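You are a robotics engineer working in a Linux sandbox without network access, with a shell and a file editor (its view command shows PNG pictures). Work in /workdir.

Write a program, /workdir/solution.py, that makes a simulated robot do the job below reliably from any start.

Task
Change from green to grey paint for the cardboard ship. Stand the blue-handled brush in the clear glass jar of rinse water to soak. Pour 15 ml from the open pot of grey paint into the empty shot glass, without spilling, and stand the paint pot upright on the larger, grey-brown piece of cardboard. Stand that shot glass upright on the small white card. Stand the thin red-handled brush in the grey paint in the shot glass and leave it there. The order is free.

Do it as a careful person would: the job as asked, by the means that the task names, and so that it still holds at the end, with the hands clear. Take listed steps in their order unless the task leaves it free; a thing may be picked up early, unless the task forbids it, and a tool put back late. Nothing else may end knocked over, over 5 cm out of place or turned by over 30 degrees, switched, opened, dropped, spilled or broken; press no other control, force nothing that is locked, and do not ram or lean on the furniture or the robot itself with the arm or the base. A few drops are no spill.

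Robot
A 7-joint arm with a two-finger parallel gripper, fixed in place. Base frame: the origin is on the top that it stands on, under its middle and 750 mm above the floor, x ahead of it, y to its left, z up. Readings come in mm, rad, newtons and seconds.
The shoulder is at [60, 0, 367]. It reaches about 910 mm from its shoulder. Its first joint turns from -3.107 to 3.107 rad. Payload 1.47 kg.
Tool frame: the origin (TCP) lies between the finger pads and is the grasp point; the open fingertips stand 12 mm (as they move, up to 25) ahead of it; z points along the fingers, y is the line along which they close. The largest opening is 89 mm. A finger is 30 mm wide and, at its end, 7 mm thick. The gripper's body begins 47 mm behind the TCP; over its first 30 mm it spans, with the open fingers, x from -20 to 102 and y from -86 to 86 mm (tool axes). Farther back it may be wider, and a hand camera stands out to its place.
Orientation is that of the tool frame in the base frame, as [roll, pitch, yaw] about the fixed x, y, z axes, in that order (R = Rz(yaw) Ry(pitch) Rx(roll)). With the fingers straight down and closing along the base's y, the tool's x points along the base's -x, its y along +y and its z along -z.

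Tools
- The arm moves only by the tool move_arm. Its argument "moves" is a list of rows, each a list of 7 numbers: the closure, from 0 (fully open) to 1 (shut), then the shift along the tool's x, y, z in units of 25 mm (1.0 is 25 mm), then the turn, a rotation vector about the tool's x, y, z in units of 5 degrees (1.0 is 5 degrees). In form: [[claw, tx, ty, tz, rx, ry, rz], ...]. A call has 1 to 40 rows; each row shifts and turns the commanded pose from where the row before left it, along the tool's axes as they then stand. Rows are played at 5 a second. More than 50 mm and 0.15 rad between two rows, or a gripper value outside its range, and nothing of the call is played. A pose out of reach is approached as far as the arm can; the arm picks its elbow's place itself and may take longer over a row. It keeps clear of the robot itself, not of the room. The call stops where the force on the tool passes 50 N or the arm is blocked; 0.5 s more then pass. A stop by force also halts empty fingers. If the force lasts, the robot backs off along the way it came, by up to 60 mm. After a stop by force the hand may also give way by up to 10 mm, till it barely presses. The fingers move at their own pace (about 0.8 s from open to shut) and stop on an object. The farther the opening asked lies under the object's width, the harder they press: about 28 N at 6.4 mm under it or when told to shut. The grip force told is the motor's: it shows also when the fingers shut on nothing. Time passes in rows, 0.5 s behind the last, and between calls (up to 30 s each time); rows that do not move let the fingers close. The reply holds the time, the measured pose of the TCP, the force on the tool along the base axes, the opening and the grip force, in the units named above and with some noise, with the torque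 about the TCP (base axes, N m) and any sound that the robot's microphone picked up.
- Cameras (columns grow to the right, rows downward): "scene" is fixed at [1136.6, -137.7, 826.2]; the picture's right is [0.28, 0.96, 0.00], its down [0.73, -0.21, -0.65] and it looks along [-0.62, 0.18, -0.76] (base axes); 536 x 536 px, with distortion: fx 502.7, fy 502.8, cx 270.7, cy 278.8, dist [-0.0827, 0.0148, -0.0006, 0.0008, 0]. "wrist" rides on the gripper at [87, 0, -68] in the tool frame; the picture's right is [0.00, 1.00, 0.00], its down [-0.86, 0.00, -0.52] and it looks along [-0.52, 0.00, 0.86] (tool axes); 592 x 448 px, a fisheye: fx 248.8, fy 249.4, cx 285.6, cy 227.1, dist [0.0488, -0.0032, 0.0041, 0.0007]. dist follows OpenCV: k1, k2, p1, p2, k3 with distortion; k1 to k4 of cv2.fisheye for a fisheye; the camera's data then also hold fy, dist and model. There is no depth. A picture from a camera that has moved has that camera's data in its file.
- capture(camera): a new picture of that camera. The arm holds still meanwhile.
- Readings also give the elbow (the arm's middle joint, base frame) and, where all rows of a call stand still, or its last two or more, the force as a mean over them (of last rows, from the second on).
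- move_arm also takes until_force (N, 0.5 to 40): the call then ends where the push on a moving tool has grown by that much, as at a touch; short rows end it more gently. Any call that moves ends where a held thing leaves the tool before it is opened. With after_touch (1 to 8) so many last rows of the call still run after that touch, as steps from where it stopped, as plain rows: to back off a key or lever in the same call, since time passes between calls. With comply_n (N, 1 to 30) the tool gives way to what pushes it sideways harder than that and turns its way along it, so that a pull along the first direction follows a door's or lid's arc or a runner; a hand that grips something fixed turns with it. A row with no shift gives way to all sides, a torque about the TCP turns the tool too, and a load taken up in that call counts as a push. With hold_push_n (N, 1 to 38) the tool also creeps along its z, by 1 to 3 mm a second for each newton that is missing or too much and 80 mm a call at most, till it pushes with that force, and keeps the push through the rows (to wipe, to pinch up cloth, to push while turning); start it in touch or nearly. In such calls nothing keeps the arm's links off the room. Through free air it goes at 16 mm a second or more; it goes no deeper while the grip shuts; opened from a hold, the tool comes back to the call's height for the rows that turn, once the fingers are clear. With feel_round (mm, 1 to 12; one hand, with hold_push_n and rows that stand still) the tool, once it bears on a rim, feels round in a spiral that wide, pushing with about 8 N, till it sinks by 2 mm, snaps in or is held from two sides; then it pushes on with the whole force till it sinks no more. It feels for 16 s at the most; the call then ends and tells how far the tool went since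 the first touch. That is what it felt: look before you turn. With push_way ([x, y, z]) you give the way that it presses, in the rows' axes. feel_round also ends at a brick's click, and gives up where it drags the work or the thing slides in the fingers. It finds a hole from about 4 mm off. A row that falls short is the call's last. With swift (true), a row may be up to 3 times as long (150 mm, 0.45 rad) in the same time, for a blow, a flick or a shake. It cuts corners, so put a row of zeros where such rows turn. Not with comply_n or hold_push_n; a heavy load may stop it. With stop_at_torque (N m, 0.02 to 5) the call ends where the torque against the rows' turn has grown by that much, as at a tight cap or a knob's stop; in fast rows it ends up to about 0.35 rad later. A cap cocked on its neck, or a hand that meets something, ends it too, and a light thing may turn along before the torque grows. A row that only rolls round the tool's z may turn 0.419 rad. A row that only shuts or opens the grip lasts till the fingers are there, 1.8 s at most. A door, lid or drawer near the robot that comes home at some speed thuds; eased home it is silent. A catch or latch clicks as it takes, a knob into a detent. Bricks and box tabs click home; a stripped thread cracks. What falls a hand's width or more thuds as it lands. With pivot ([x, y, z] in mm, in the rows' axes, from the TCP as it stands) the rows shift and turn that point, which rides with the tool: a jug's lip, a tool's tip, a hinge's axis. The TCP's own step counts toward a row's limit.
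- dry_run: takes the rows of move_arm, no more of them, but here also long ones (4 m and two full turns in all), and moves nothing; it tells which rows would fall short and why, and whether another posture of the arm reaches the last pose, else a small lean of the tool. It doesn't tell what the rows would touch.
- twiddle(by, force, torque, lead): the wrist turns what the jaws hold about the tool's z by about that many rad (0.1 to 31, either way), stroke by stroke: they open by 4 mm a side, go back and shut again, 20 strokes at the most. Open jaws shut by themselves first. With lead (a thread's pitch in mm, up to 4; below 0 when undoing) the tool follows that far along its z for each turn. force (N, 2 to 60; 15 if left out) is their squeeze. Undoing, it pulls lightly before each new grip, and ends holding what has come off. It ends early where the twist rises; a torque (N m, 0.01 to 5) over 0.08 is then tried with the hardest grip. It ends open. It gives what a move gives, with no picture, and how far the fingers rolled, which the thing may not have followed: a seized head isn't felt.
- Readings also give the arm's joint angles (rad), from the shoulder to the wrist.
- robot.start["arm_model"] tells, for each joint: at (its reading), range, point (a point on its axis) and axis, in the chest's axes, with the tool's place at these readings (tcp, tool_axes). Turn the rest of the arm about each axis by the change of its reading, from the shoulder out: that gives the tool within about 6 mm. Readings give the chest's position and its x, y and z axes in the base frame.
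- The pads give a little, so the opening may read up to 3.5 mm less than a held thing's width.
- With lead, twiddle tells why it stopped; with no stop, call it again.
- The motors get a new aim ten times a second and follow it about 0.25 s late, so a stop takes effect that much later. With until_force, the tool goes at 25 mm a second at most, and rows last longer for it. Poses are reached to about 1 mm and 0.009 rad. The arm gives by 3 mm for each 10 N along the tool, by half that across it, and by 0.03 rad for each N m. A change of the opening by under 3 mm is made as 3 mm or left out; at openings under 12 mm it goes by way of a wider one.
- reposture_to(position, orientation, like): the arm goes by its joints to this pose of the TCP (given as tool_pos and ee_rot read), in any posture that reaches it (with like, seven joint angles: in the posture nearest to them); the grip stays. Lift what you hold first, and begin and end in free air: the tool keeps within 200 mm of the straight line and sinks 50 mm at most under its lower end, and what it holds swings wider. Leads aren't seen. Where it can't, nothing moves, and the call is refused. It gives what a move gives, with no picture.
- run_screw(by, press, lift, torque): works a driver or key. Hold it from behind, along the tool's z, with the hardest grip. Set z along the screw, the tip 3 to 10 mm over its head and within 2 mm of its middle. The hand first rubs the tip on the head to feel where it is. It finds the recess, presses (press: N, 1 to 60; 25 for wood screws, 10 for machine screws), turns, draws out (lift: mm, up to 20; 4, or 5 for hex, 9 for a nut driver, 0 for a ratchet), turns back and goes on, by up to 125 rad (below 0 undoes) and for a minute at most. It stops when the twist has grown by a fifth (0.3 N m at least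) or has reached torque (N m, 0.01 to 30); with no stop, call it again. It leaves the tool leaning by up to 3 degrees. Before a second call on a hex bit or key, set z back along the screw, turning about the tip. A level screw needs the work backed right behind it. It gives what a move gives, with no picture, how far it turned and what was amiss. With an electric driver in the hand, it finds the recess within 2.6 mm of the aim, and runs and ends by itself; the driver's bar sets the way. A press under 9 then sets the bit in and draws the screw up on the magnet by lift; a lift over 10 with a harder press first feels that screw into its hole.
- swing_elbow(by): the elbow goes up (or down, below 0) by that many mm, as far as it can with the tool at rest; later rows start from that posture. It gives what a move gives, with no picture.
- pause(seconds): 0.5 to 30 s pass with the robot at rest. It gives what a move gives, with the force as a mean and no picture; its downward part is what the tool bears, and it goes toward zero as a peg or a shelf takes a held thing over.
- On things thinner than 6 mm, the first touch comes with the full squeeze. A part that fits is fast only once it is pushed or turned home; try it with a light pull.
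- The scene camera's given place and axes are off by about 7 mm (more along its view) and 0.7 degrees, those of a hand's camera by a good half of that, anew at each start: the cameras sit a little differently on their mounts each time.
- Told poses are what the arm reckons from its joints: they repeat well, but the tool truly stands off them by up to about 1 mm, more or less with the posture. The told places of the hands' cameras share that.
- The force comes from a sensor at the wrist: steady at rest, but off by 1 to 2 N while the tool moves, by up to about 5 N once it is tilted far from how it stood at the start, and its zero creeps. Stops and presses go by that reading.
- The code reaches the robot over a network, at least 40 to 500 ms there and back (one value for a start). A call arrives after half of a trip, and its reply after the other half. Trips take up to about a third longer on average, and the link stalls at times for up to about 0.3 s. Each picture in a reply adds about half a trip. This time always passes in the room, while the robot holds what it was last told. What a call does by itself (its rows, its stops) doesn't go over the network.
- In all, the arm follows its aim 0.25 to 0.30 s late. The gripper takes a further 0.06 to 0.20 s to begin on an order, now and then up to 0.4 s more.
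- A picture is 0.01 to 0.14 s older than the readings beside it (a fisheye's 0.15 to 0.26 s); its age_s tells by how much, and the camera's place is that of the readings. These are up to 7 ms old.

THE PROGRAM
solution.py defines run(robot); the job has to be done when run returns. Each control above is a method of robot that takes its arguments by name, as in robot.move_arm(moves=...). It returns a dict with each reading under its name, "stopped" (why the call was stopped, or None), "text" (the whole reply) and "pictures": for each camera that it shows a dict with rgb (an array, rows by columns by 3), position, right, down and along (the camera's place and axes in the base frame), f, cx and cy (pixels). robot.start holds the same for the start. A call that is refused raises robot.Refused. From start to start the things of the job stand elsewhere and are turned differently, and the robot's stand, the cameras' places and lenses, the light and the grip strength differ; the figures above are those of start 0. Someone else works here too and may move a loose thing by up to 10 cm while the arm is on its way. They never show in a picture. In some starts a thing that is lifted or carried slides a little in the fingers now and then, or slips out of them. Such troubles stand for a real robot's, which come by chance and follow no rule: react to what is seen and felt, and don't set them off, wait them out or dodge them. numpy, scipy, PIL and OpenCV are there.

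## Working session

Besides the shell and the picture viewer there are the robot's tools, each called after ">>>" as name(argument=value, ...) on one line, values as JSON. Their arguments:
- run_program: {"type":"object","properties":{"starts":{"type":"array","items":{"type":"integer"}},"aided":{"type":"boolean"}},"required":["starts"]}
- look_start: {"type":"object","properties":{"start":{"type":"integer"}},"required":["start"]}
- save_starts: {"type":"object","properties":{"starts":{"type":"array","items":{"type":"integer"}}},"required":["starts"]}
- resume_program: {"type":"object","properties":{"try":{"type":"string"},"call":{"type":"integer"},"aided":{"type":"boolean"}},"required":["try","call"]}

Start 0 reads:
clock: 0.0
tool_pos: [404.3, 348.8, 381.0]
ee_rot: [-3.141, 0.0, 3.14]
force: [0.0, 0.0, 0.0]
torque: [0.0, 0.0, 0.0]
gripper_width: 88.8
finger_force: 0.0
joint angles: [0.667, 0.04, 0.127, 1.838, -0.005, 1.264, -2.342]
elbow: [105.9, 45.0, 658.1]
chest position: [0.0, -0.2, 367.0]
chest axes: [[1.0, -0.0004, 0.0], [0.0004, 1.0, 0.0], [0.0, 0.0, 1.0]]
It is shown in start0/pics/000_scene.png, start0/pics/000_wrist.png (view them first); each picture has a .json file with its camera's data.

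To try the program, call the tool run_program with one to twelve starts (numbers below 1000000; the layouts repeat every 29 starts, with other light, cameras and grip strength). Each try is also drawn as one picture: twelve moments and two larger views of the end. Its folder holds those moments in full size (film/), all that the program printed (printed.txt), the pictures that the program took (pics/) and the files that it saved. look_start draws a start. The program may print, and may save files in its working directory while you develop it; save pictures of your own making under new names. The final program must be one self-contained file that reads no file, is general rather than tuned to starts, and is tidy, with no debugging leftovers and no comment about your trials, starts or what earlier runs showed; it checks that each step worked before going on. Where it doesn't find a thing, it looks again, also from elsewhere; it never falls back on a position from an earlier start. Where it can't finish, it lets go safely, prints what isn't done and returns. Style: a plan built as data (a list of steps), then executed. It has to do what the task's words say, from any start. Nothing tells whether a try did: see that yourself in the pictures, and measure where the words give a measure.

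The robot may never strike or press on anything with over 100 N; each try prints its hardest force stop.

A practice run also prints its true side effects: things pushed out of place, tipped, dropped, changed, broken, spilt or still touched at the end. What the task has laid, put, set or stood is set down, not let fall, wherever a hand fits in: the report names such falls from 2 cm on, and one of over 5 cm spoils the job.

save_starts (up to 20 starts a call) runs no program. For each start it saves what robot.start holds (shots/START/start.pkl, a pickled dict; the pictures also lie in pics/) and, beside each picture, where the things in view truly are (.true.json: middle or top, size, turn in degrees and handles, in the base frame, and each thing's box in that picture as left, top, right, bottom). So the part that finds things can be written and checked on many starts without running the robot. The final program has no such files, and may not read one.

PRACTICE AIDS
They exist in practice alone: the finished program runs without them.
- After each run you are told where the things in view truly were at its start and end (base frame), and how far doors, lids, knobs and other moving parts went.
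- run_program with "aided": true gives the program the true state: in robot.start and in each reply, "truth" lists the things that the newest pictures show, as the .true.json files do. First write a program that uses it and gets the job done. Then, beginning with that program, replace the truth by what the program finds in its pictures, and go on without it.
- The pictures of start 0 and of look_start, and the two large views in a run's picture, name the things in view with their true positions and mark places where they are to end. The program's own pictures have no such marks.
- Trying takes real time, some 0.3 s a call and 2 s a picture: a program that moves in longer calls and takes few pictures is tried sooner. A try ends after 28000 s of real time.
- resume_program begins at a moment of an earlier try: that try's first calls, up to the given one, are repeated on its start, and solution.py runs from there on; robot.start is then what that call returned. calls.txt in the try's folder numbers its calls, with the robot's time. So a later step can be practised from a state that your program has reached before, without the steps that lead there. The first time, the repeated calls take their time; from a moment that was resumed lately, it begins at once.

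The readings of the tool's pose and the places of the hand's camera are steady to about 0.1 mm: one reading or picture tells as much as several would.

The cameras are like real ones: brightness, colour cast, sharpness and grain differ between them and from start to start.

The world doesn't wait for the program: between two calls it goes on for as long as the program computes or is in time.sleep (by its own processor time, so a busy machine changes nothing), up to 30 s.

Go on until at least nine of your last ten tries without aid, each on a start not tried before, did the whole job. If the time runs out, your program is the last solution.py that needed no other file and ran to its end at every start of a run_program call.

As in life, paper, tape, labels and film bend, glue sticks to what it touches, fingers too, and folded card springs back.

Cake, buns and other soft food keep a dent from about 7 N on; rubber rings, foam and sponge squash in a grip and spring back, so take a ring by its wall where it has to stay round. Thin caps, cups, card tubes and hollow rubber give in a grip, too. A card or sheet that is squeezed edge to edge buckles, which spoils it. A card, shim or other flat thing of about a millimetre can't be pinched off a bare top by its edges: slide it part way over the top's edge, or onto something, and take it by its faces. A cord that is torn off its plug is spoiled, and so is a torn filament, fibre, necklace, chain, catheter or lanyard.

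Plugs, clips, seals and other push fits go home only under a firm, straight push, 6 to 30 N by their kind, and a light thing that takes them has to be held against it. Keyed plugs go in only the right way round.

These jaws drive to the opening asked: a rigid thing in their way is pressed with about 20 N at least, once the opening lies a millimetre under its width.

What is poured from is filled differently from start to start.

```bash
cd /workdir; ls -laR . | head -50; cat start0/pics/*.json; nproc; free -g; python3 -c "import cv2, numpy, scipy, sys; print(cv2.__version__, numpy.__version__, scipy.__version__, sys.version)"; pip list 2>/dev/null
```

```text
.:
total 16
drwxr-xr-x  4 agent agent 4096 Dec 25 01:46 .
drwxr-xr-x 22 root  root  4096 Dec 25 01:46 ..
drwxr-xr-x  2 agent agent 4096 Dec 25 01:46 pics
drwxr-xr-x  3 agent agent 4096 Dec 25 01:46 start0

./pics:
total 8
drwxr-xr-x 2 agent agent 4096 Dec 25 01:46 .
drwxr-xr-x 4 agent agent 4096 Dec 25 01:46 ..

./start0:
total 12
drwxr-xr-x 3 agent agent 4096 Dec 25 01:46 .
drwxr-xr-x 4 agent agent 4096 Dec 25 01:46 ..
drwxr-xr-x 2 agent agent 4096 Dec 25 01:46 pics

./start0/pics:
total 772
drwxr-xr-x 2 agent agent   4096 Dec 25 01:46 .
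drwxr-xr-x 3 agent agent   4096 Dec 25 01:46 ..
-rw-r--r-- 1 agent agent    273 Jan  1  1970 000_scene.json
-rw-r--r-- 1 agent agent 436887 Jan  1  1970 000_scene.png
-rw-r--r-- 1 agent agent    268 Jan  1  1970 000_wrist.json
-rw-r--r-- 1 agent agent 332415 Jan  1  1970 000_wrist.png
{"position": [1136.6, -137.7, 826.2], "right": [0.278, 0.9606, 0.0], "down": [0.7329, -0.2121, -0.6465], "along": [-0.621, 0.1797, -0.7629], "f": 502.7, "cx": 270.7, "cy": 278.8, "fy": 502.8, "dist": [-0.0827, 0.0148, -0.0006, 0.0008, 0], "model": "radial", "age_s": 0.048}{"position": [318.8, 349.5, 448.6], "right": [0.0029, 1.0, -0.0003], "down": [0.8554, -0.0023, 0.518], "along": [0.518, -0.0019, -0.8554], "f": 248.8, "cx": 285.6, "cy": 227.1, "fy": 249.4, "dist": [0.0488, -0.0032, 0.0041, 0.0007], "model": "fisheye", "age_s": 0.249}2
               total        used        free      shared  buff/cache   available
Mem:               3           0           3           0           0           3
Swap:              0           0           0
4.12.0 2.3.5 1.16.1 3.13.15 (main, Aug  5 2026, 12:25:43) [GCC 15.3.0]
```

View /workdir/start0/pics/000_scene.png

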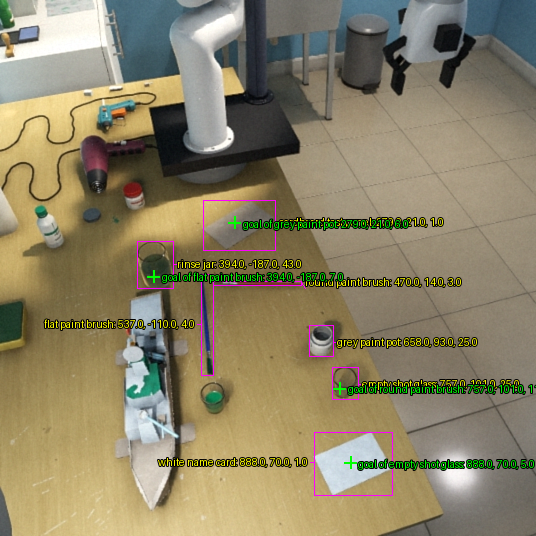

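View /workdir/start0/pics/000_wrist.png

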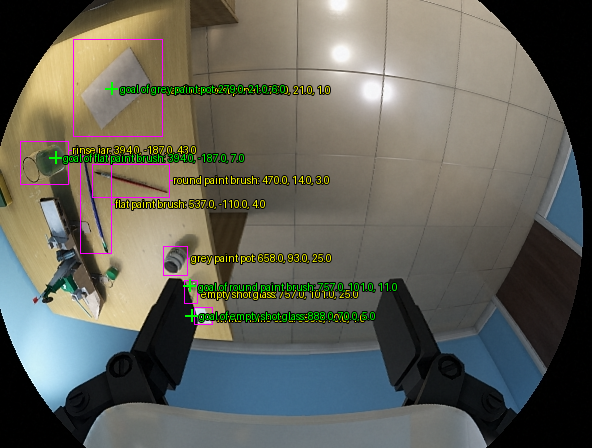

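>>> save_starts(starts=[0,1,2,3,4,5,6,7,8,9,10,11,12,13,14,15,16,17,18,19])

```text
shots/0: start.pkl, pics/000_scene.true.json, pics/000_wrist.true.json
shots/1: start.pkl, pics/000_scene.true.json, pics/000_wrist.true.json
shots/2: start.pkl, pics/000_scene.true.json, pics/000_wrist.true.json
shots/3: start.pkl, pics/000_scene.true.json, pics/000_wrist.true.json
shots/4: start.pkl, pics/000_scene.true.json, pics/000_wrist.true.json
shots/5: start.pkl, pics/000_scene.true.json, pics/000_wrist.true.json
shots/6: start.pkl, pics/000_scene.true.json, pics/000_wrist.true.json
shots/7: start.pkl, pics/000_scene.true.json, pics/000_wrist.true.json
shots/8: start.pkl, pics/000_scene.true.json, pics/000_wrist.true.json
shots/9: start.pkl, pics/000_scene.true.json, pics/000_wrist.true.json
shots/10: start.pkl, pics/000_scene.true.json, pics/000_wrist.true.json
shots/11: start.pkl, pics/000_scene.true.json, pics/000_wrist.true.json
shots/12: start.pkl, pics/000_scene.true.json, pics/000_wrist.true.json
shots/13: start.pkl, pics/000_scene.true.json, pics/000_wrist.true.json
shots/14: start.pkl, pics/000_scene.true.json, pics/000_wrist.true.json
shots/15: start.pkl, pics/000_scene.true.json, pics/000_wrist.true.json
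shots/16: start.pkl, pics/000_scene.true.json, pics/000_wrist.true.json
shots/17: start.pkl, pics/000_scene.true.json, pics/000_wrist.true.json
shots/18: start.pkl, pics/000_scene.true.json, pics/000_wrist.true.json
shots/19: start.pkl, pics/000_scene.true.json, pics/000_wrist.true.json
```

```bash
cd /workdir; ls shots/0 shots/0/pics; cat shots/0/pics/000_scene.true.json; echo; cat shots/0/pics/000_wrist.true.json; python3 -c "
import pickle
d=pickle.load(open('shots/0/start.pkl','rb'))
for k,v in d.items():
    if k=='pictures':
        for c,p in v.items(): print(c,{a:(b if a!='rgb' else b.shape) for a,b in p.items()})
    else: print(k,':',v)
"
```

```text
shots/0:
pics
start.pkl

shots/0/pics:
000_scene.json
000_scene.png
000_scene.true.json
000_wrist.json
000_wrist.png
000_wrist.true.json
{"time_s": 0.0, "things": [{"name": "flat paint brush", "centre": [537.0, -110.0, 4.0], "size": [253.0, 11.0, 8.0], "yaw": -7.0, "tilt": 0, "foot_top_z": [-1.0, 8.0], "box": [201, 274, 213, 375]}, {"name": "rinse jar", "centre": [394.0, -187.0, 43.0], "size": [64.0, 64.0, 85.0], "yaw": -66.0, "tilt": 0, "foot_top_z": [0.0, 85.0], "box": [137, 241, 173, 288]}, {"name": "grey paint pot", "centre": [658.0, 93.0, 25.0], "size": [44.0, 44.0, 50.0], "yaw": -133.0, "tilt": 0, "foot_top_z": [0.0, 50.0], "box": [309, 325, 333, 356]}, {"name": "empty shot glass", "centre": [757.0, 101.0, 25.0], "size": [43.0, 42.0, 50.0], "yaw": 102.0, "tilt": 0, "foot_top_z": [0.0, 50.0], "box": [332, 367, 358, 399]}, {"name": "cardboard test panel", "centre": [279.0, 21.0, 1.0], "size": [150.0, 90.0, 2.0], "yaw": 117.0, "tilt": 0, "foot_top_z": [0.0, 3.0], "box": [203, 200, 275, 250]}, {"name": "white name card", "centre": [888.0, 70.0, 1.0], "size": [110.0, 70.0, 2.0], "yaw": 97.0, "tilt": 0, "foot_top_z":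 [0.0, 2.0], "box": [314, 432, 392, 495]}, {"name": "round paint brush", "centre": [470.0, 14.0, 3.0], "size": [188.0, 6.0, 6.0], "yaw": -108.0, "tilt": 0, "foot_top_z": [0.0, 6.0], "box": [213, 281, 301, 285]}]}
{"time_s": 0.0, "things": [{"name": "flat paint brush", "centre": [537.0, -110.0, 4.0], "size": [253.0, 11.0, 8.0], "yaw": -7.0, "tilt": 0, "foot_top_z": [-1.0, 8.0], "box": [80, 156, 111, 253]}, {"name": "rinse jar", "centre": [394.0, -187.0, 43.0], "size": [64.0, 64.0, 85.0], "yaw": -66.0, "tilt": 0, "foot_top_z": [0.0, 85.0], "box": [20, 141, 68, 184]}, {"name": "grey paint pot", "centre": [658.0, 93.0, 25.0], "size": [44.0, 44.0, 50.0], "yaw": -133.0, "tilt": 0, "foot_top_z": [0.0, 50.0], "box": [163, 246, 187, 275]}, {"name": "empty shot glass", "centre": [757.0, 101.0, 25.0], "size": [43.0, 42.0, 50.0], "yaw": 102.0, "tilt": 0, "foot_top_z": [0.0, 50.0], "box": [184, 280, 197, 303]}, {"name": "cardboard test panel", "centre": [279.0, 21.0, 1.0], "size": [150.0, 90.0, 2.0], "yaw": 117.0, "tilt": 0, "foot_top_z": [0.0, 3.0], "box": [73, 39, 162, 136]}, {"name": "white name card", "centre": [888.0, 70.0, 1.0], "size": [110.0, 70.0, 2.0], "yaw": 97.0, "tilt": 0, "foot_top_z": [0.0, 2.0], "box": [194, 307, 212, 324]}, {"name": "round paint brush", "centre": [470.0, 14.0, 3.0], "size": [188.0, 6.0, 6.0], "yaw": -108.0, "tilt": 0, "foot_top_z": [0.0, 6.0], "box": [92, 164, 169, 197]}]}stopped : None
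text : clock: 0.0
tool_pos: [404.3, 348.8, 381.0]
ee_rot: [-3.141, 0.0, 3.14]
force: [0.0, 0.0, 0.0]
torque: [0.0, 0.0, 0.0]
gripper_width: 88.8
finger_force: 0.0
joint angles: [0.667, 0.04, 0.127, 1.838, -0.005, 1.264, -2.342]
elbow: [105.9, 45.0, 658.1]
chest position: [0.0, -0.2, 367.0]
chest axes: [[1.0, -0.0004, 0.0], [0.0004, 1.0, 0.0], [0.0, 0.0, 1.0]]
clock : 0.0
tool_pos : [404.3, 348.8, 381.0]
ee_rot : [-3.141, 0.0, 3.14]
force : [0.0, 0.0, 0.0]
torque : [0.0, 0.0, 0.0]
gripper_width : 88.8
finger_force : 0.0
joint angles : [0.667, 0.04, 0.127, 1.838, -0.005, 1.264, -2.342]
elbow : [105.9, 45.0, 658.1]
chest position : [0.0, -0.2, 367.0]
chest axes : [[1.0, -0.0004, 0.0], [0.0004, 1.0, 0.0], [0.0, 0.0, 1.0]]
scene {'position': array([1136.6, -137.7,  826.2]), 'right': array([0.278 , 0.9606, 0.    ]), 'down': array([ 0.7329, -0.2121, -0.6465]), 'along': array([-0.621 ,  0.1797, -0.7629]), 'f': 502.7, 'cx': 270.7, 'cy': 278.8, 'fy': 502.8, 'dist': array([-0.0827,  0.0148, -0.0006,  0.0008,  0.    ]), 'model': 'radial', 'age_s': 0.048, 'rgb': (536, 536, 3)}
wrist {'position': array([318.8, 349.5, 448.6]), 'right': array([ 2.9e-03,  1.0e+00, -3.0e-04]), 'down': array([ 0.8554, -0.0023,  0.518 ]), 'along': array([ 0.518 , -0.0019, -0.8554]), 'f': 248.8, 'cx': 285.6, 'cy': 227.1, 'fy': 249.4, 'dist': array([ 0.0488, -0.0032,  0.0041,  0.0007]), 'model': 'fisheye', 'age_s': 0.249, 'rgb': (448, 592, 3)}
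arm_model : {'at': [0.66706, 0.04049, 0.12811, 1.83783, -0.00593, 1.26397, -2.34276], 'range': [[-3.05433, 3.05433], [-2.02458, 2.05949], [-3.05433, 3.05433], [-0.05236, 3.15905], [-3.05433, 3.05433], [-1.65806, 3.10669], [-3.05433, 3.05433]], 'point': [[60.0, 0.0, 0.0], [60.0, 0.0, 0.0], [69.3, 7.3, 292.8], [106.1, 44.8, 290.7], [350.9, 294.7, 261.0], [350.9, 294.7, 261.0], [404.0, 349.0, 163.9]], 'axis': [[0.0, 0.0, 1.0], [-0.6187, 0.7856, 0.0], [0.0318, 0.0251, 0.9992], [-0.714, 0.7002, 0.0052], [0.6663, 0.6816, -0.3024], [-0.7152, 0.6989, -0.0005], [0.0, -0.0006, -1.0]], 'slides': [False, False, False, False, False, False, False], 'tcp': [404.1, 348.9, 14.1], 'tool_axes': [[-1.0, 0.002, 0.0], [0.002, 1.0, -0.0006], [0.0, -0.0006, -1.0]]}
```

>>> save_starts(starts=[20,21,22,23,24,25,26,27,28,29,30,31,32,33,34,35,36,37,38,39])

```text
shots/20: start.pkl, pics/000_scene.true.json, pics/000_wrist.true.json
shots/21: start.pkl, pics/000_scene.true.json, pics/000_wrist.true.json
shots/22: start.pkl, pics/000_scene.true.json, pics/000_wrist.true.json
shots/23: start.pkl, pics/000_scene.true.json, pics/000_wrist.true.json
shots/24: start.pkl, pics/000_scene.true.json, pics/000_wrist.true.json
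shots/25: start.pkl, pics/000_scene.true.json, pics/000_wrist.true.json
shots/26: start.pkl, pics/000_scene.true.json, pics/000_wrist.true.json
shots/27: start.pkl, pics/000_scene.true.json, pics/000_wrist.true.json
shots/28: start.pkl, pics/000_scene.true.json, pics/000_wrist.true.json
shots/29: start.pkl, pics/000_scene.true.json, pics/000_wrist.true.json
shots/30: start.pkl, pics/000_scene.true.json, pics/000_wrist.true.json
shots/31: start.pkl, pics/000_scene.true.json, pics/000_wrist.true.json
shots/32: start.pkl, pics/000_scene.true.json, pics/000_wrist.true.json
shots/33: start.pkl, pics/000_scene.true.json, pics/000_wrist.true.json
shots/34: start.pkl, pics/000_scene.true.json, pics/000_wrist.true.json
shots/35: start.pkl, pics/000_scene.true.json, pics/000_wrist.true.json
shots/36: start.pkl, pics/000_scene.true.json, pics/000_wrist.true.json
shots/37: start.pkl, pics/000_scene.true.json, pics/000_wrist.true.json
shots/38: start.pkl, pics/000_scene.true.json, pics/000_wrist.true.json
shots/39: start.pkl, pics/000_scene.true.json, pics/000_wrist.true.json
```

```bash
cd /workdir; mkdir -p dev view; cat > dev/mont.py <<'E'
import cv2, numpy as np, sys
def mont(files, cols, out, scale=1.0, labels=None):
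    ims=[cv2.imread(f) if isinstance(f,str) else f for f in files]
    ims=[cv2.resize(i,None,fx=scale,fy=scale,interpolation=cv2.INTER_CUBIC if scale>1 else cv2.INTER_AREA) if scale!=1 else i.copy() for i in ims]
    h=max(i.shape[0] for i in ims); w=max(i.shape[1] for i in ims)
    rows=(len(ims)+cols-1)//cols
    M=np.zeros((rows*h,cols*w,3),np.uint8)
    for k,i in enumerate(ims):
        if labels is not None: cv2.putText(i,str(labels[k]),(5,20),0,0.6,(0,0,255),2)
        M[k//cols*h:k//cols*h+i.shape[0],k%cols*w:k%cols*w+i.shape[1]]=i
    cv2.imwrite(out,M)
E
python3 -c "
import sys; sys.path.insert(0,'dev')
from mont import *
for a in range(0,24,6):
    mont([f'shots/{i}/pics/000_scene.png' for i in range(a,a+6)],3,f'view/m{a}.png',1,range(a,a+6))
"
python3 - <<'E'
import json,pickle
for i in range(40):
    t=json.load(open(f'/workdir/shots/{i}/pics/000_scene.true.json'))['things']
    d=pickle.load(open(f'/workdir/shots/{i}/start.pkl','rb'))
    print(i,d['tool_pos'],d['ee_rot'],d['chest position'],d['pictures']['scene']['position'],d['pictures']['scene']['f'],d['pictures']['scene']['rgb'].shape)
    print('    ',' | '.join(f"{x['name'][:10]} {[int(c) for c in x['centre']]} {[int(c) for c in x['size']]} {int(x['yaw'])}" for x in sorted(t,key=lambda x:x['name'])))
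E
```

```text
0 [404.3, 348.8, 381.0] [-3.141, 0.0, 3.14] [0.0, -0.2, 367.0] [1136.6 -137.7  826.2] 502.7 (536, 536, 3)
     cardboard  [279, 21, 1] [150, 90, 2] 117 | empty shot [757, 101, 25] [43, 42, 50] 102 | flat paint [537, -110, 4] [253, 11, 8] -7 | grey paint [658, 93, 25] [44, 44, 50] -133 | rinse jar [394, -187, 43] [64, 64, 85] -66 | round pain [470, 14, 3] [188, 6, 6] -108 | white name [888, 70, 1] [110, 70, 2] 97
1 [459.4, -57.0, 386.4] [3.141, 0.0, 3.14] [-0.2, -0.2, 367.1] [ 309.9 1051.5  673. ] 456.6 (536, 536, 3)Traceback (most recent call last):
  File "<stdin>", line 6, in <module>
  File "<stdin>", line 6, in <genexpr>
KeyError: 'size'
```

```bash
cd /workdir; cat shots/1/pics/000_scene.true.json; echo; python3 - <<'E'
import json,pickle
for i in range(40):
    t=json.load(open(f'/workdir/shots/{i}/pics/000_scene.true.json'))['things']
    d=pickle.load(open(f'/workdir/shots/{i}/start.pkl','rb'))
    print(i,d['tool_pos'],d['pictures']['scene']['position'],d['pictures']['scene']['f'],len(t))
    print('    ',' | '.join(f"{x['name'][:4]} {[int(c) for c in x['centre']]} {int(x.get('yaw',999))}".replace(', ',',') if 'size' in x else str(x) for x in sorted(t,key=lambda x:x['name'])))
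E
```

```text
{"time_s": 0.0, "things": [{"name": "flat paint brush", "centre": [492.0, 337.0, 4.0], "size": [253.0, 11.0, 8.0], "yaw": 38.0, "tilt": 0, "foot_top_z": [-1.0, 8.0], "box": [169, 274, 272, 318]}, {"name": "rinse jar", "centre": [560.0, -18.0, 43.0], "size": [64.0, 64.0, 85.0], "yaw": -1.0, "tilt": 0, "foot_top_z": [0.0, 85.0], "box": [207, 175, 232, 214]}, {"name": "grey paint pot", "centre": [342.0, 287.0, 25.0], "size": [44.0, 44.0, 50.0], "yaw": 153.0, "tilt": 0, "foot_top_z": [0.0, 50.0], "box": [283, 262, 304, 290]}, {"name": "empty shot glass", "centre": [432.0, 377.0, 25.0], "size": [43.0, 42.0, 50.0], "yaw": -167.0, "tilt": 0, "foot_top_z": [0.0, 50.0], "box": [236, 286, 257, 316]}, {"name": "cardboard test panel", "centre": [192.0, 314.0, 1.0], "size": [150.0, 90.0, 2.0], "yaw": -76.0, "tilt": 0, "foot_top_z": [0.0, 3.0], "box": [333, 272, 394, 325]}, {"name": "white name card", "centre": [636.0, 586.0, 1.0], "size": [110.0, 70.0, 2.0], "yaw": -125.0, "tilt": 0, "foot_top_z": [0.0, 2.0], "box": [82, 356, 157, 417]}, {"name": "round paint brush", "centre": [291.0, 124.0, 3.0], "size": [188.0, 6.0, 6.0], "yaw": 100.0, "tilt": 0, "foot_top_z": [0.0, 6.0], "box": [311, 221, 325, 266]}, {"name": "green paint bottle cap", "centre": [477.0, -102.0, 100.0], "size": [24.0, 24.0, 13.0], "yaw": -135.0, "tilt": 0, "foot_top_z": [94.0, 107.0], "box": [249, 158, 258, 166]}, {"name": "green paint bottle", "centre": [477.0, -102.0, 52.0], "size": [40.0, 40.0, 103.0], "yaw": -135.0, "tilt": 0, "foot_top_z": [0.0, 103.0], "box": [246, 165, 261, 197]}, {"name": "red paint pot cap", "centre": [279.0, -18.0, 48.0], "size": [43.0, 43.0, 11.0], "yaw": -135.0, "tilt": 0, "foot_top_z": [43.0, 54.0], "box": [316, 192, 332, 203]}, {"name": "brush pot", "centre": [499.0, -251.0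, 63.0], "size": [60.0, 60.0, 125.0], "yaw": -135.0, "tilt": 0, "foot_top_z": [0.0, 125.0], "box": [242, 127, 263, 172]}, {"name": "grey paint pot cap", "centre": [368.0, -85.0, 6.0], "size": [43.0, 43.0, 11.0], "yaw": -135.0, "tilt": 0, "foot_top_z": [0.0, 11.0], "box": [284, 192, 300, 202]}, {"name": "red paint pot", "centre": [279.0, -18.0, 25.0], "size": [44.0, 44.0, 50.0], "yaw": -135.0, "tilt": 0, "foot_top_z": [0.0, 50.0], "box": [315, 200, 332, 216]}, {"name": "hair dryer mains plug", "centre": [494.0, -409.0, 130.0], "size": [36.0, 40.0, 43.0], "yaw": -135.0, "tilt": 90, "foot_top_z": [110.0, 150.0], "box": [255, 104, 267, 123]}, {"name": "sponge", "centre": [707.0, 0.0, 16.0], "corners": [[697.0, -53.0, 3.0], [760.0, 11.0, 3.0], [718.0, 53.0, 3.0], [654.0, -10.0, 29.0]], "top_z": 32.0, "box": [146, 190, 187, 219]}]}
0 [404.3, 348.8, 381.0] [1136.6 -137.7  826.2] 502.7 7
     card [279,21,1] 117 | empt [757,101,25] 102 | flat [537,-110,4] -7 | grey [658,93,25] -133 | rins [394,-187,43] -66 | roun [470,14,3] -108 | whit [888,70,1] 97
1 [459.4, -57.0, 386.4] [ 309.9 1051.5  673. ] 456.6 15
     brus [499,-251,63] -135 | card [192,314,1] -76 | empt [432,377,25] -167 | flat [492,337,4] 38 | gree [477,-102,52] -135 | gree [477,-102,100] -135 | grey [342,287,25] 153 | grey [368,-85,6] -135 | hair [494,-409,130] -135 | red  [279,-18,25] -135 | red  [279,-18,48] -135 | rins [560,-18,43] -1 | roun [291,124,3] 100 | {'name': 'sponge', 'centre': [707.0, 0.0, 16.0], 'corners': [[697.0, -53.0, 3.0], [760.0, 11.0, 3.0], [718.0, 53.0, 3.0], [654.0, -10.0, 29.0]], 'top_z': 32.0, 'box': [146, 190, 187, 219]} | whit [636,586,1] -125
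2 [236.1, 335.5, 308.8] [710.3 880.6 893.5] 551.9 9
     card [258,251,1] -26 | empt [442,561,25] -65 | flat [528,373,4] 38 | grey [342,373,25] 177 | red  [315,18,25] -135 | red  [315,18,48] -135 | rins [585,130,43] 167 | roun [433,226,3] 136 | whit [492,683,1] 94
3 [55.9, 393.4, 348.2] [1106.1  472.4  660.1] 515.2 7
     card [144,299,1] 152 | empt [523,648,25] -90 | flat [571,433,4] 46 | grey [289,371,25] -10 | rins [555,216,43] 96 | roun [497,140,3] 142 | whit [442,582,1] 100
4 [449.5, -111.1, 355.9] [1515.9 -112.7 1016.6] 675.8 12
     card [684,-235,93] 174 | card [472,109,1] 172 | empt [554,19,25] -28 | flat [537,-110,4] -7 | grey [598,95,25] 167 | {'name': 'gun turret', 'centre': [768.0, -233.0, 99.0], 'handles': [[792.0, -212.0, 104.0]], 'moves': 'turns', 'axis': [0.0, 0.0, 1.0], 'pivot': [756.0, -242.0, 92.0], 'now': 45.0, 'shut_open': [0.0, 70.0], 'box': [157, 350, 189, 374]} | red  [662,-234,188] 174 | red  [135,-210,48] 180 | rins [212,-225,43] -94 | roun [313,-73,3] -94 | shot [724,-129,25] 180 | whit [881,90,1] 148
5 [29.0, 470.1, 362.6] [ 17.5 999.2 733.6] 611.1 7
     card [206,291,1] -152 | empt [484,581,25] -28 | flat [498,408,4] -137 | grey [419,518,25] -58 | rins [488,144,43] -84 | roun [279,150,3] -102 | whit [561,632,1] -83
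6 [368.8, 278.8, 378.2] [-99.  578.4 845.9] 473.1 10
     card [206,340,1] 144 | empt [570,545,25] 78 | flat [530,274,4] -35 | grey [334,494,25] 174 | red  [740,409,188] -140 | red  [350,53,25] -135 | red  [350,53,48] -135 | rins [465,113,43] 28 | roun [287,187,3] -115 | whit [441,600,1] -46
7 [-12.7, 471.6, 356.6] [751.3 810.1 813. ] 495.7 7
     card [231,383,1] -98 | empt [510,680,25] 44 | flat [476,416,4] 66 | grey [337,517,25] 50 | rins [469,142,43] -143 | roun [291,187,3] -91 | whit [593,588,1] 125
8 [387.8, -252.7, 367.7] [405.6 487.6 984.3] 501.0 15
     card [684,-235,93] 174 | card [393,109,1] 32 | empt [556,39,25] -132 | flat [537,-110,4] -7 | gree [215,-410,52] 180 | gree [215,-410,100] 180 | grey [237,-9,25] 21 | grey [150,-320,6] 180 | red  [662,-234,188] 174 | red  [135,-210,25] 180 | red  [135,-210,48] 180 | rins [311,-420,43] -163 | roun [184,-137,3] 167 | {'name': 'sponge', 'centre': [450.0, -500.0, 16.0], 'corners': [[405.0, -530.0, 3.0], [495.0, -530.0, 3.0], [495.0, -470.0, 3.0], [405.0, -470.0, 29.0]], 'top_z': 32.0, 'box': [292, 154, 330, 182]} | whit [806,105,1] 142
9 [319.2, -390.1, 360.5] [685.6 485.6 891.3] 396.6 15
     brus [125,-530,63] 180 | card [252,20,1] 23 | empt [511,5,25] 8 | flat [647,83,4] -168 | gree [215,-410,52] 180 | gree [215,-410,100] 180 | grey [411,-36,25] -48 | grey [150,-320,6] 180 | red  [662,-234,188] 174 | red  [135,-210,25] 180 | red  [135,-210,48] 180 | rins [245,-173,43] 167 | roun [382,-201,3] 54 | {'name': 'sponge', 'centre': [450.0, -500.0, 16.0], 'corners': [[405.0, -530.0, 3.0], [495.0, -530.0, 3.0], [495.0, -470.0, 3.0], [405.0, -470.0, 29.0]], 'top_z': 32.0, 'box': [212, 207, 245, 231]} | whit [889,-86,1] -169
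10 [464.9, 95.1, 404.7] [812.1 586.6 796.6] 445.7 7
     card [534,26,1] 137 | empt [837,7,25] -95 | flat [637,-110,4] -7 | grey [371,99,25] 69 | rins [486,-400,43] -16 | roun [221,-52,3] 71 | whit [812,137,1] -36
11 [396.6, -239.2, 389.8] [521.9 648.8 711.2] 357.2 12
     card [359,107,1] -133 | empt [912,47,25] 132 | flat [792,33,4] -86 | gree [365,-410,52] 180 | gree [365,-410,100] 180 | grey [638,-9,25] 10 | grey [300,-320,6] -180 | red  [285,-210,25] 180 | red  [285,-210,48] 180 | rins [657,-409,43] 177 | roun [449,-290,3] -104 | whit [706,102,1] -65
12 [396.7, -239.0, 349.9] [1128.2  270.9  757.6] 508.1 14
     card [350,10,1] 180 | empt [476,34,25] -81 | flat [587,-110,4] -7 | gree [265,-410,52] 180 | gree [265,-410,100] 180 | grey [411,99,25] 75 | grey [200,-320,6] 180 | red  [712,-234,188] 174 | red  [185,-210,25] 180 | red  [185,-210,48] 180 | rins [338,-227,43] -63 | roun [256,25,3] -96 | {'name': 'sponge', 'centre': [500.0, -500.0, 16.0], 'corners': [[455.0, -530.0, 3.0], [545.0, -530.0, 3.0], [545.0, -470.0, 3.0], [455.0, -470.0, 29.0]], 'top_z': 32.0, 'box': [80, 191, 129, 231]} | whit [883,-63,1] -78
13 [367.8, -28.8, 405.3] [1284.7 -103.1  685.9] 559.4 8
     card [302,72,1] 155 | empt [678,86,25] -138 | flat [588,14,4] 79 | grey [493,18,25] 114 | red  [662,-234,188] 174 | rins [322,-289,43] 141 | roun [240,-81,3] -142 | whit [803,115,1] 66
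14 [138.7, 502.9, 347.6] [559.8 822.  912.3] 505.5 7
     card [203,322,1] -82 | empt [292,470,25] 146 | flat [402,480,4] -38 | grey [356,409,25] 128 | rins [540,-54,43] -75 | roun [385,81,3] -133 | whit [463,629,1] 55
15 [-7.5, 432.8, 304.0] [ 382.  1053.6  684.2] 530.8 7
     card [163,320,1] 142 | empt [287,434,25] -10 | flat [391,308,4] -150 | grey [363,510,25] 146 | rins [518,191,43] 122 | roun [403,85,3] -11 | whit [534,577,1] 101
16 [420.4, -154.4, 333.1] [236.2 483.3 874.3] 477.1 13
     card [380,50,1] 166 | empt [612,91,25] 77 | flat [637,-110,4] -7 | gree [315,-410,52] 180 | gree [315,-410,100] 180 | grey [680,-6,25] -142 | grey [250,-320,6] -180 | red  [762,-234,188] 174 | red  [235,-210,25] 180 | red  [235,-210,48] 180 | rins [368,-327,43] -2 | roun [513,31,3] -105 | whit [879,74,1] 60
17 [397.5, 108.5, 400.8] [1317.6 -182.6  707.1] 519.2 7
     card [362,75,1] -79 | empt [604,119,25] 94 | flat [647,-63,4] -168 | grey [575,20,25] -23 | rins [573,-414,43] 76 | roun [490,-44,3] -85 | whit [891,-9,1] 78
18 [17.7, -386.4, 324.1] [616.1 226.6 839.7] 421.1 16
     brus [-286,-463,63] 135 | card [263,-175,1] -54 | {'name': 'dryer switch', 'centre': [-198.0, -106.0, 50.0], 'handles': [[-198.0, -106.0, 51.0]], 'moves': 'slides', 'axis': [-0.7, -0.71, 0.07], 'now': -0.0, 'shut_open': [0.0, 22.0]} | empt [395,-474,25] -26 | flat [371,-355,4] -138 | gree [-138,-442,52] 135 | gree [-138,-442,100] 135 | grey [463,-433,25] -31 | grey [-120,-332,6] 135 | hair [-183,-151,28] 135 | red  [-53,-244,25] 135 | red  [-53,-244,48] 135 | rins [0,-334,43] -104 | roun [158,-235,3] -68 | {'name': 'sponge', 'centre': [-35.0, -672.0, 16.0], 'corners': [[-88.0, -661.0, 3.0], [-25.0, -725.0, 3.0], [18.0, -682.0, 3.0], [-46.0, -619.0, 29.0]], 'top_z': 32.0, 'box': [305, 196, 338, 219]} | whit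 [673,-542,1] 47
19 [458.4, 227.8, 303.5] [981.8 497.1 858. ] 485.7 7
     card [467,-18,1] 113 | empt [749,70,25] -97 | flat [634,66,4] -87 | grey [237,109,25] 43 | rins [348,-150,43] 87 | roun [331,-346,3] 30 | whit [898,125,1] 9
20 [406.5, 262.0, 341.4] [1122.4 -331.7  832.4] 511.8 7
     card [222,122,1] 18 | empt [393,-153,25] -77 | flat [453,-3,4] -94 | grey [533,132,25] -17 | rins [352,4,43] -86 | roun [310,-271,3] 100 | whit [869,8,1] -18
21 [297.4, -309.8, 369.6] [1049.3  139.5  897.2] 456.7 16
     brus [225,-530,63] -180 | card [279,36,1] -174 | {'name': 'dryer switch', 'centre': [34.0, -215.0, 50.0], 'handles': [[35.0, -215.0, 51.0]], 'moves': 'slides', 'axis': [0.0, -1.0, 0.07], 'now': -0.0, 'shut_open': [0.0, 22.0]} | empt [453,35,25] -101 | flat [544,86,4] 0 | gree [315,-410,52] 180 | gree [315,-410,100] 180 | grey [585,-20,25] -112 | grey [250,-320,6] -180 | hair [77,-236,28] 180 | hair [110,-638,130] 180 | red  [235,-210,25] 180 | red  [235,-210,48] 180 | rins [463,-268,43] -8 | roun [311,-170,3] 73 | whit [867,-8,1] -98
22 [399.4, 354.8, 346.6] [ 424.6 -313.7  970.3] 530.6 10
     card [204,377,1] 44 | empt [417,407,25] -162 | flat [559,435,4] 49 | grey [363,465,25] 102 | red  [740,409,188] -140 | red  [350,53,25] -135 | red  [350,53,48] -135 | rins [631,6,43] -83 | roun [398,94,3] -47 | whit [477,673,1] -105
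23 [458.7, 42.8, 370.3] [   6.4  702.5 1092.7] 660.9 7
     card [278,63,1] 94 | empt [903,-72,25] -37 | flat [676,-76,4] -5 | grey [589,-11,25] -164 | rins [490,-185,43] -122 | roun [325,-205,3] 69 | whit [737,131,1] -78
24 [428.0, 186.3, 328.2] [ 989.3 -402.8  944.2] 562.5 7
     card [359,36,1] 174 | empt [481,102,25] -25 | flat [637,-110,4] -7 | grey [596,102,25] -6 | rins [471,-316,43] 106 | roun [231,-81,3] 96 | whit [891,34,1] 23
25 [326.3, 337.8, 314.3] [-235.5  681.6  661.9] 400.8 11
     card [685,353,93] -140 | card [250,228,1] 52 | empt [563,639,25] -178 | flat [492,337,4] 38 | grey [344,458,25] 125 | red  [669,338,188] -140 | red  [279,-18,48] -135 | rins [519,133,43] -40 | roun [202,301,3] -120 | shot [638,456,25] -135 | whit [412,391,1] 41
26 [443.8, 130.5, 299.2] [113.2 929.9 811.2] 483.5 16
     card [650,318,93] -140 | card [224,392,1] 60 | empt [552,586,25] -15 | flat [397,286,4] -130 | gree [442,-138,52] -135 | gree [442,-138,100] -135 | grey [392,494,25] -81 | grey [332,-120,6] -135 | {'name': 'gun turret', 'centre': [707.0, 379.0, 99.0], 'handles': [[710.0, 410.0, 104.0]], 'moves': 'turns', 'axis': [0.0, 0.0, 1.0], 'pivot': [706.0, 364.0, 92.0], 'now': 45.0, 'shut_open': [0.0, 70.0], 'box': [96, 225, 126, 246]} | red  [634,303,188] -140 | red  [244,-53,25] -135 | red  [244,-53,48] -135 | rins [474,-74,43] -51 | roun [257,81,3] 69 | {'name': 'sponge', 'centre': [672.0, -35.0, 16.0], 'corners': [[661.0, -88.0, 3.0], [725.0, -25.0, 3.0], [682.0, 18.0, 3.0], [619.0, -46.0, 29.0]], 'top_z': 32.0, 'box': [203, 146, 243, 174]} | whit [501,672,1] 79
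27 [451.1, -104.2, 310.5] [457.8 679.  808.8] 410.4 14
     card [784,-235,93] 174 | card [493,114,1] 15 | empt [490,-34,25] 100 | flat [655,-65,4] 1 | gree [315,-410,52] 180 | gree [315,-410,100] 180 | grey [343,66,25] -84 | grey [250,-320,6] 180 | red  [762,-234,188] 174 | red  [235,-210,25] 180 | red  [235,-210,48] 180 | rins [423,-228,43] -37 | roun [297,-67,3] -115 | whit [884,106,1] -33
28 [438.4, 199.7, 330.9] [-65.4 796.2 798.8] 418.5 14
     card [720,389,93] -140 | card [182,344,1] -97 | empt [330,424,25] -15 | flat [524,412,4] -143 | gree [513,-67,52] -135 | gree [513,-67,100] -135 | grey [402,575,25] 179 | grey [403,-49,6] -135 | red  [705,374,188] -140 | red  [315,18,25] -135 | red  [315,18,48] -135 | rins [494,140,43] 33 | roun [321,196,3] 52 | whit [606,616,1] -57
29 [444.6, -130.7, 338.9] [ 961.8  827.6 1038.4] 675.8 13
     card [684,-235,93] 174 | card [279,21,1] 117 | empt [757,101,25] 102 | flat [537,-110,4] -7 | gree [215,-410,100] 180 | grey [658,93,25] -133 | {'name': 'gun turret', 'centre': [768.0, -233.0, 99.0], 'handles': [[792.0, -212.0, 104.0]], 'moves': 'turns', 'axis': [0.0, 0.0, 1.0], 'pivot': [756.0, -242.0, 92.0], 'now': 45.0, 'shut_open': [0.0, 70.0], 'box': [135, 239, 161, 260]} | red  [662,-234,188] 174 | red  [135,-210,48] 180 | rins [394,-187,43] -66 | roun [470,14,3] -108 | shot [724,-129,25] 180 | whit [888,70,1] 97
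30 [260.3, 264.2, 298.4] [  39.  1308.9  806. ] 591.3 10
     card [192,314,1] -76 | empt [432,377,25] -167 | flat [492,337,4] 38 | grey [342,287,25] 153 | red  [669,338,188] -140 | red  [279,-18,25] -135 | red  [279,-18,48] -135 | rins [560,-18,43] -1 | roun [291,124,3] 100 | whit [636,586,1] -125
31 [54.0, 494.2, 393.7] [1026.1  841.6  636.5] 554.7 7
     card [258,251,1] -26 | empt [442,561,25] -65 | flat [528,373,4] 38 | grey [342,373,25] 177 | rins [585,130,43] 167 | roun [433,226,3] 136 | whit [492,683,1] 94
32 [190.4, 330.2, 404.1] [503.8 946.4 800.3] 531.2 7
     card [143,299,1] 152 | empt [522,649,25] -90 | flat [571,434,4] 46 | grey [288,371,25] -10 | rins [555,216,43] 96 | roun [497,140,3] 142 | whit [442,582,1] 100
33 [459.6, -56.2, 344.1] [572.5 568.7 867.6] 469.0 11
     card [684,-235,93] 174 | card [472,109,1] 172 | empt [554,19,25] -28 | flat [537,-110,4] -7 | grey [598,95,25] 167 | {'name': 'gun turret', 'centre': [768.0, -233.0, 99.0], 'handles': [[792.0, -212.0, 104.0]], 'moves': 'turns', 'axis': [0.0, 0.0, 1.0], 'pivot': [756.0, -242.0, 92.0], 'now': 45.0, 'shut_open': [0.0, 70.0], 'box': [158, 209, 189, 224]} | red  [662,-234,188] 174 | rins [212,-225,43] -94 | roun [313,-73,3] -94 | shot [724,-129,25] 180 | whit [881,90,1] 148
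34 [393.1, 244.1, 371.5] [ 26.5 928.2 751.3] 440.5 10
     card [206,291,1] -152 | empt [484,581,25] -28 | flat [498,408,4] -137 | gree [477,-103,100] -135 | grey [419,518,25] -59 | red  [669,338,188] -141 | red  [279,-18,48] -135 | rins [488,144,43] -84 | roun [279,150,3] -102 | whit [561,632,1] -83
35 [260.9, 385.9, 339.2] [ 441.7 -206.9  892.6] 517.5 7
     card [206,340,1] 144 | empt [570,545,25] 78 | flat [530,274,4] -35 | grey [334,494,25] 174 | rins [465,113,43] 28 | roun [287,187,3] -115 | whit [441,600,1] -46
36 [81.1, 479.8, 386.4] [1106.6  402.6  601.4] 494.0 7
     card [231,383,1] -98 | empt [511,680,25] 44 | flat [476,416,4] 66 | grey [337,517,25] 50 | rins [469,142,43] -143 | roun [291,187,3] -91 | whit [593,588,1] 125
37 [400.8, -230.7, 393.1] [ 953.8 -483.6  990. ] 490.6 11
     card [684,-235,93] 174 | card [393,109,1] 32 | empt [556,39,25] -132 | flat [537,-110,4] -7 | gree [215,-410,52] 180 | gree [215,-410,100] 180 | grey [237,-9,25] 21 | red  [135,-210,48] 180 | rins [311,-420,43] -163 | roun [184,-137,3] 167 | whit [806,105,1] 142
38 [349.0, 132.1, 406.0] [927.4 257.3 980.4] 581.0 7
     card [252,20,1] 23 | empt [511,5,25] 8 | flat [647,83,4] -168 | grey [411,-36,25] -48 | rins [245,-173,43] 167 | roun [382,-201,3] 54 | whit [889,-86,1] -169
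39 [454.5, -88.8, 345.0] [978.3 578.5 664.8] 484.5 11
     card [534,26,1] 137 | empt [837,7,25] -95 | flat [637,-110,4] -7 | gree [315,-410,100] 180 | grey [371,99,25] 69 | red  [762,-234,188] 174 | red  [235,-210,25] 180 | red  [235,-210,48] 180 | rins [486,-400,43] -16 | roun [221,-52,3] 71 | whit [812,137,1] -36
```

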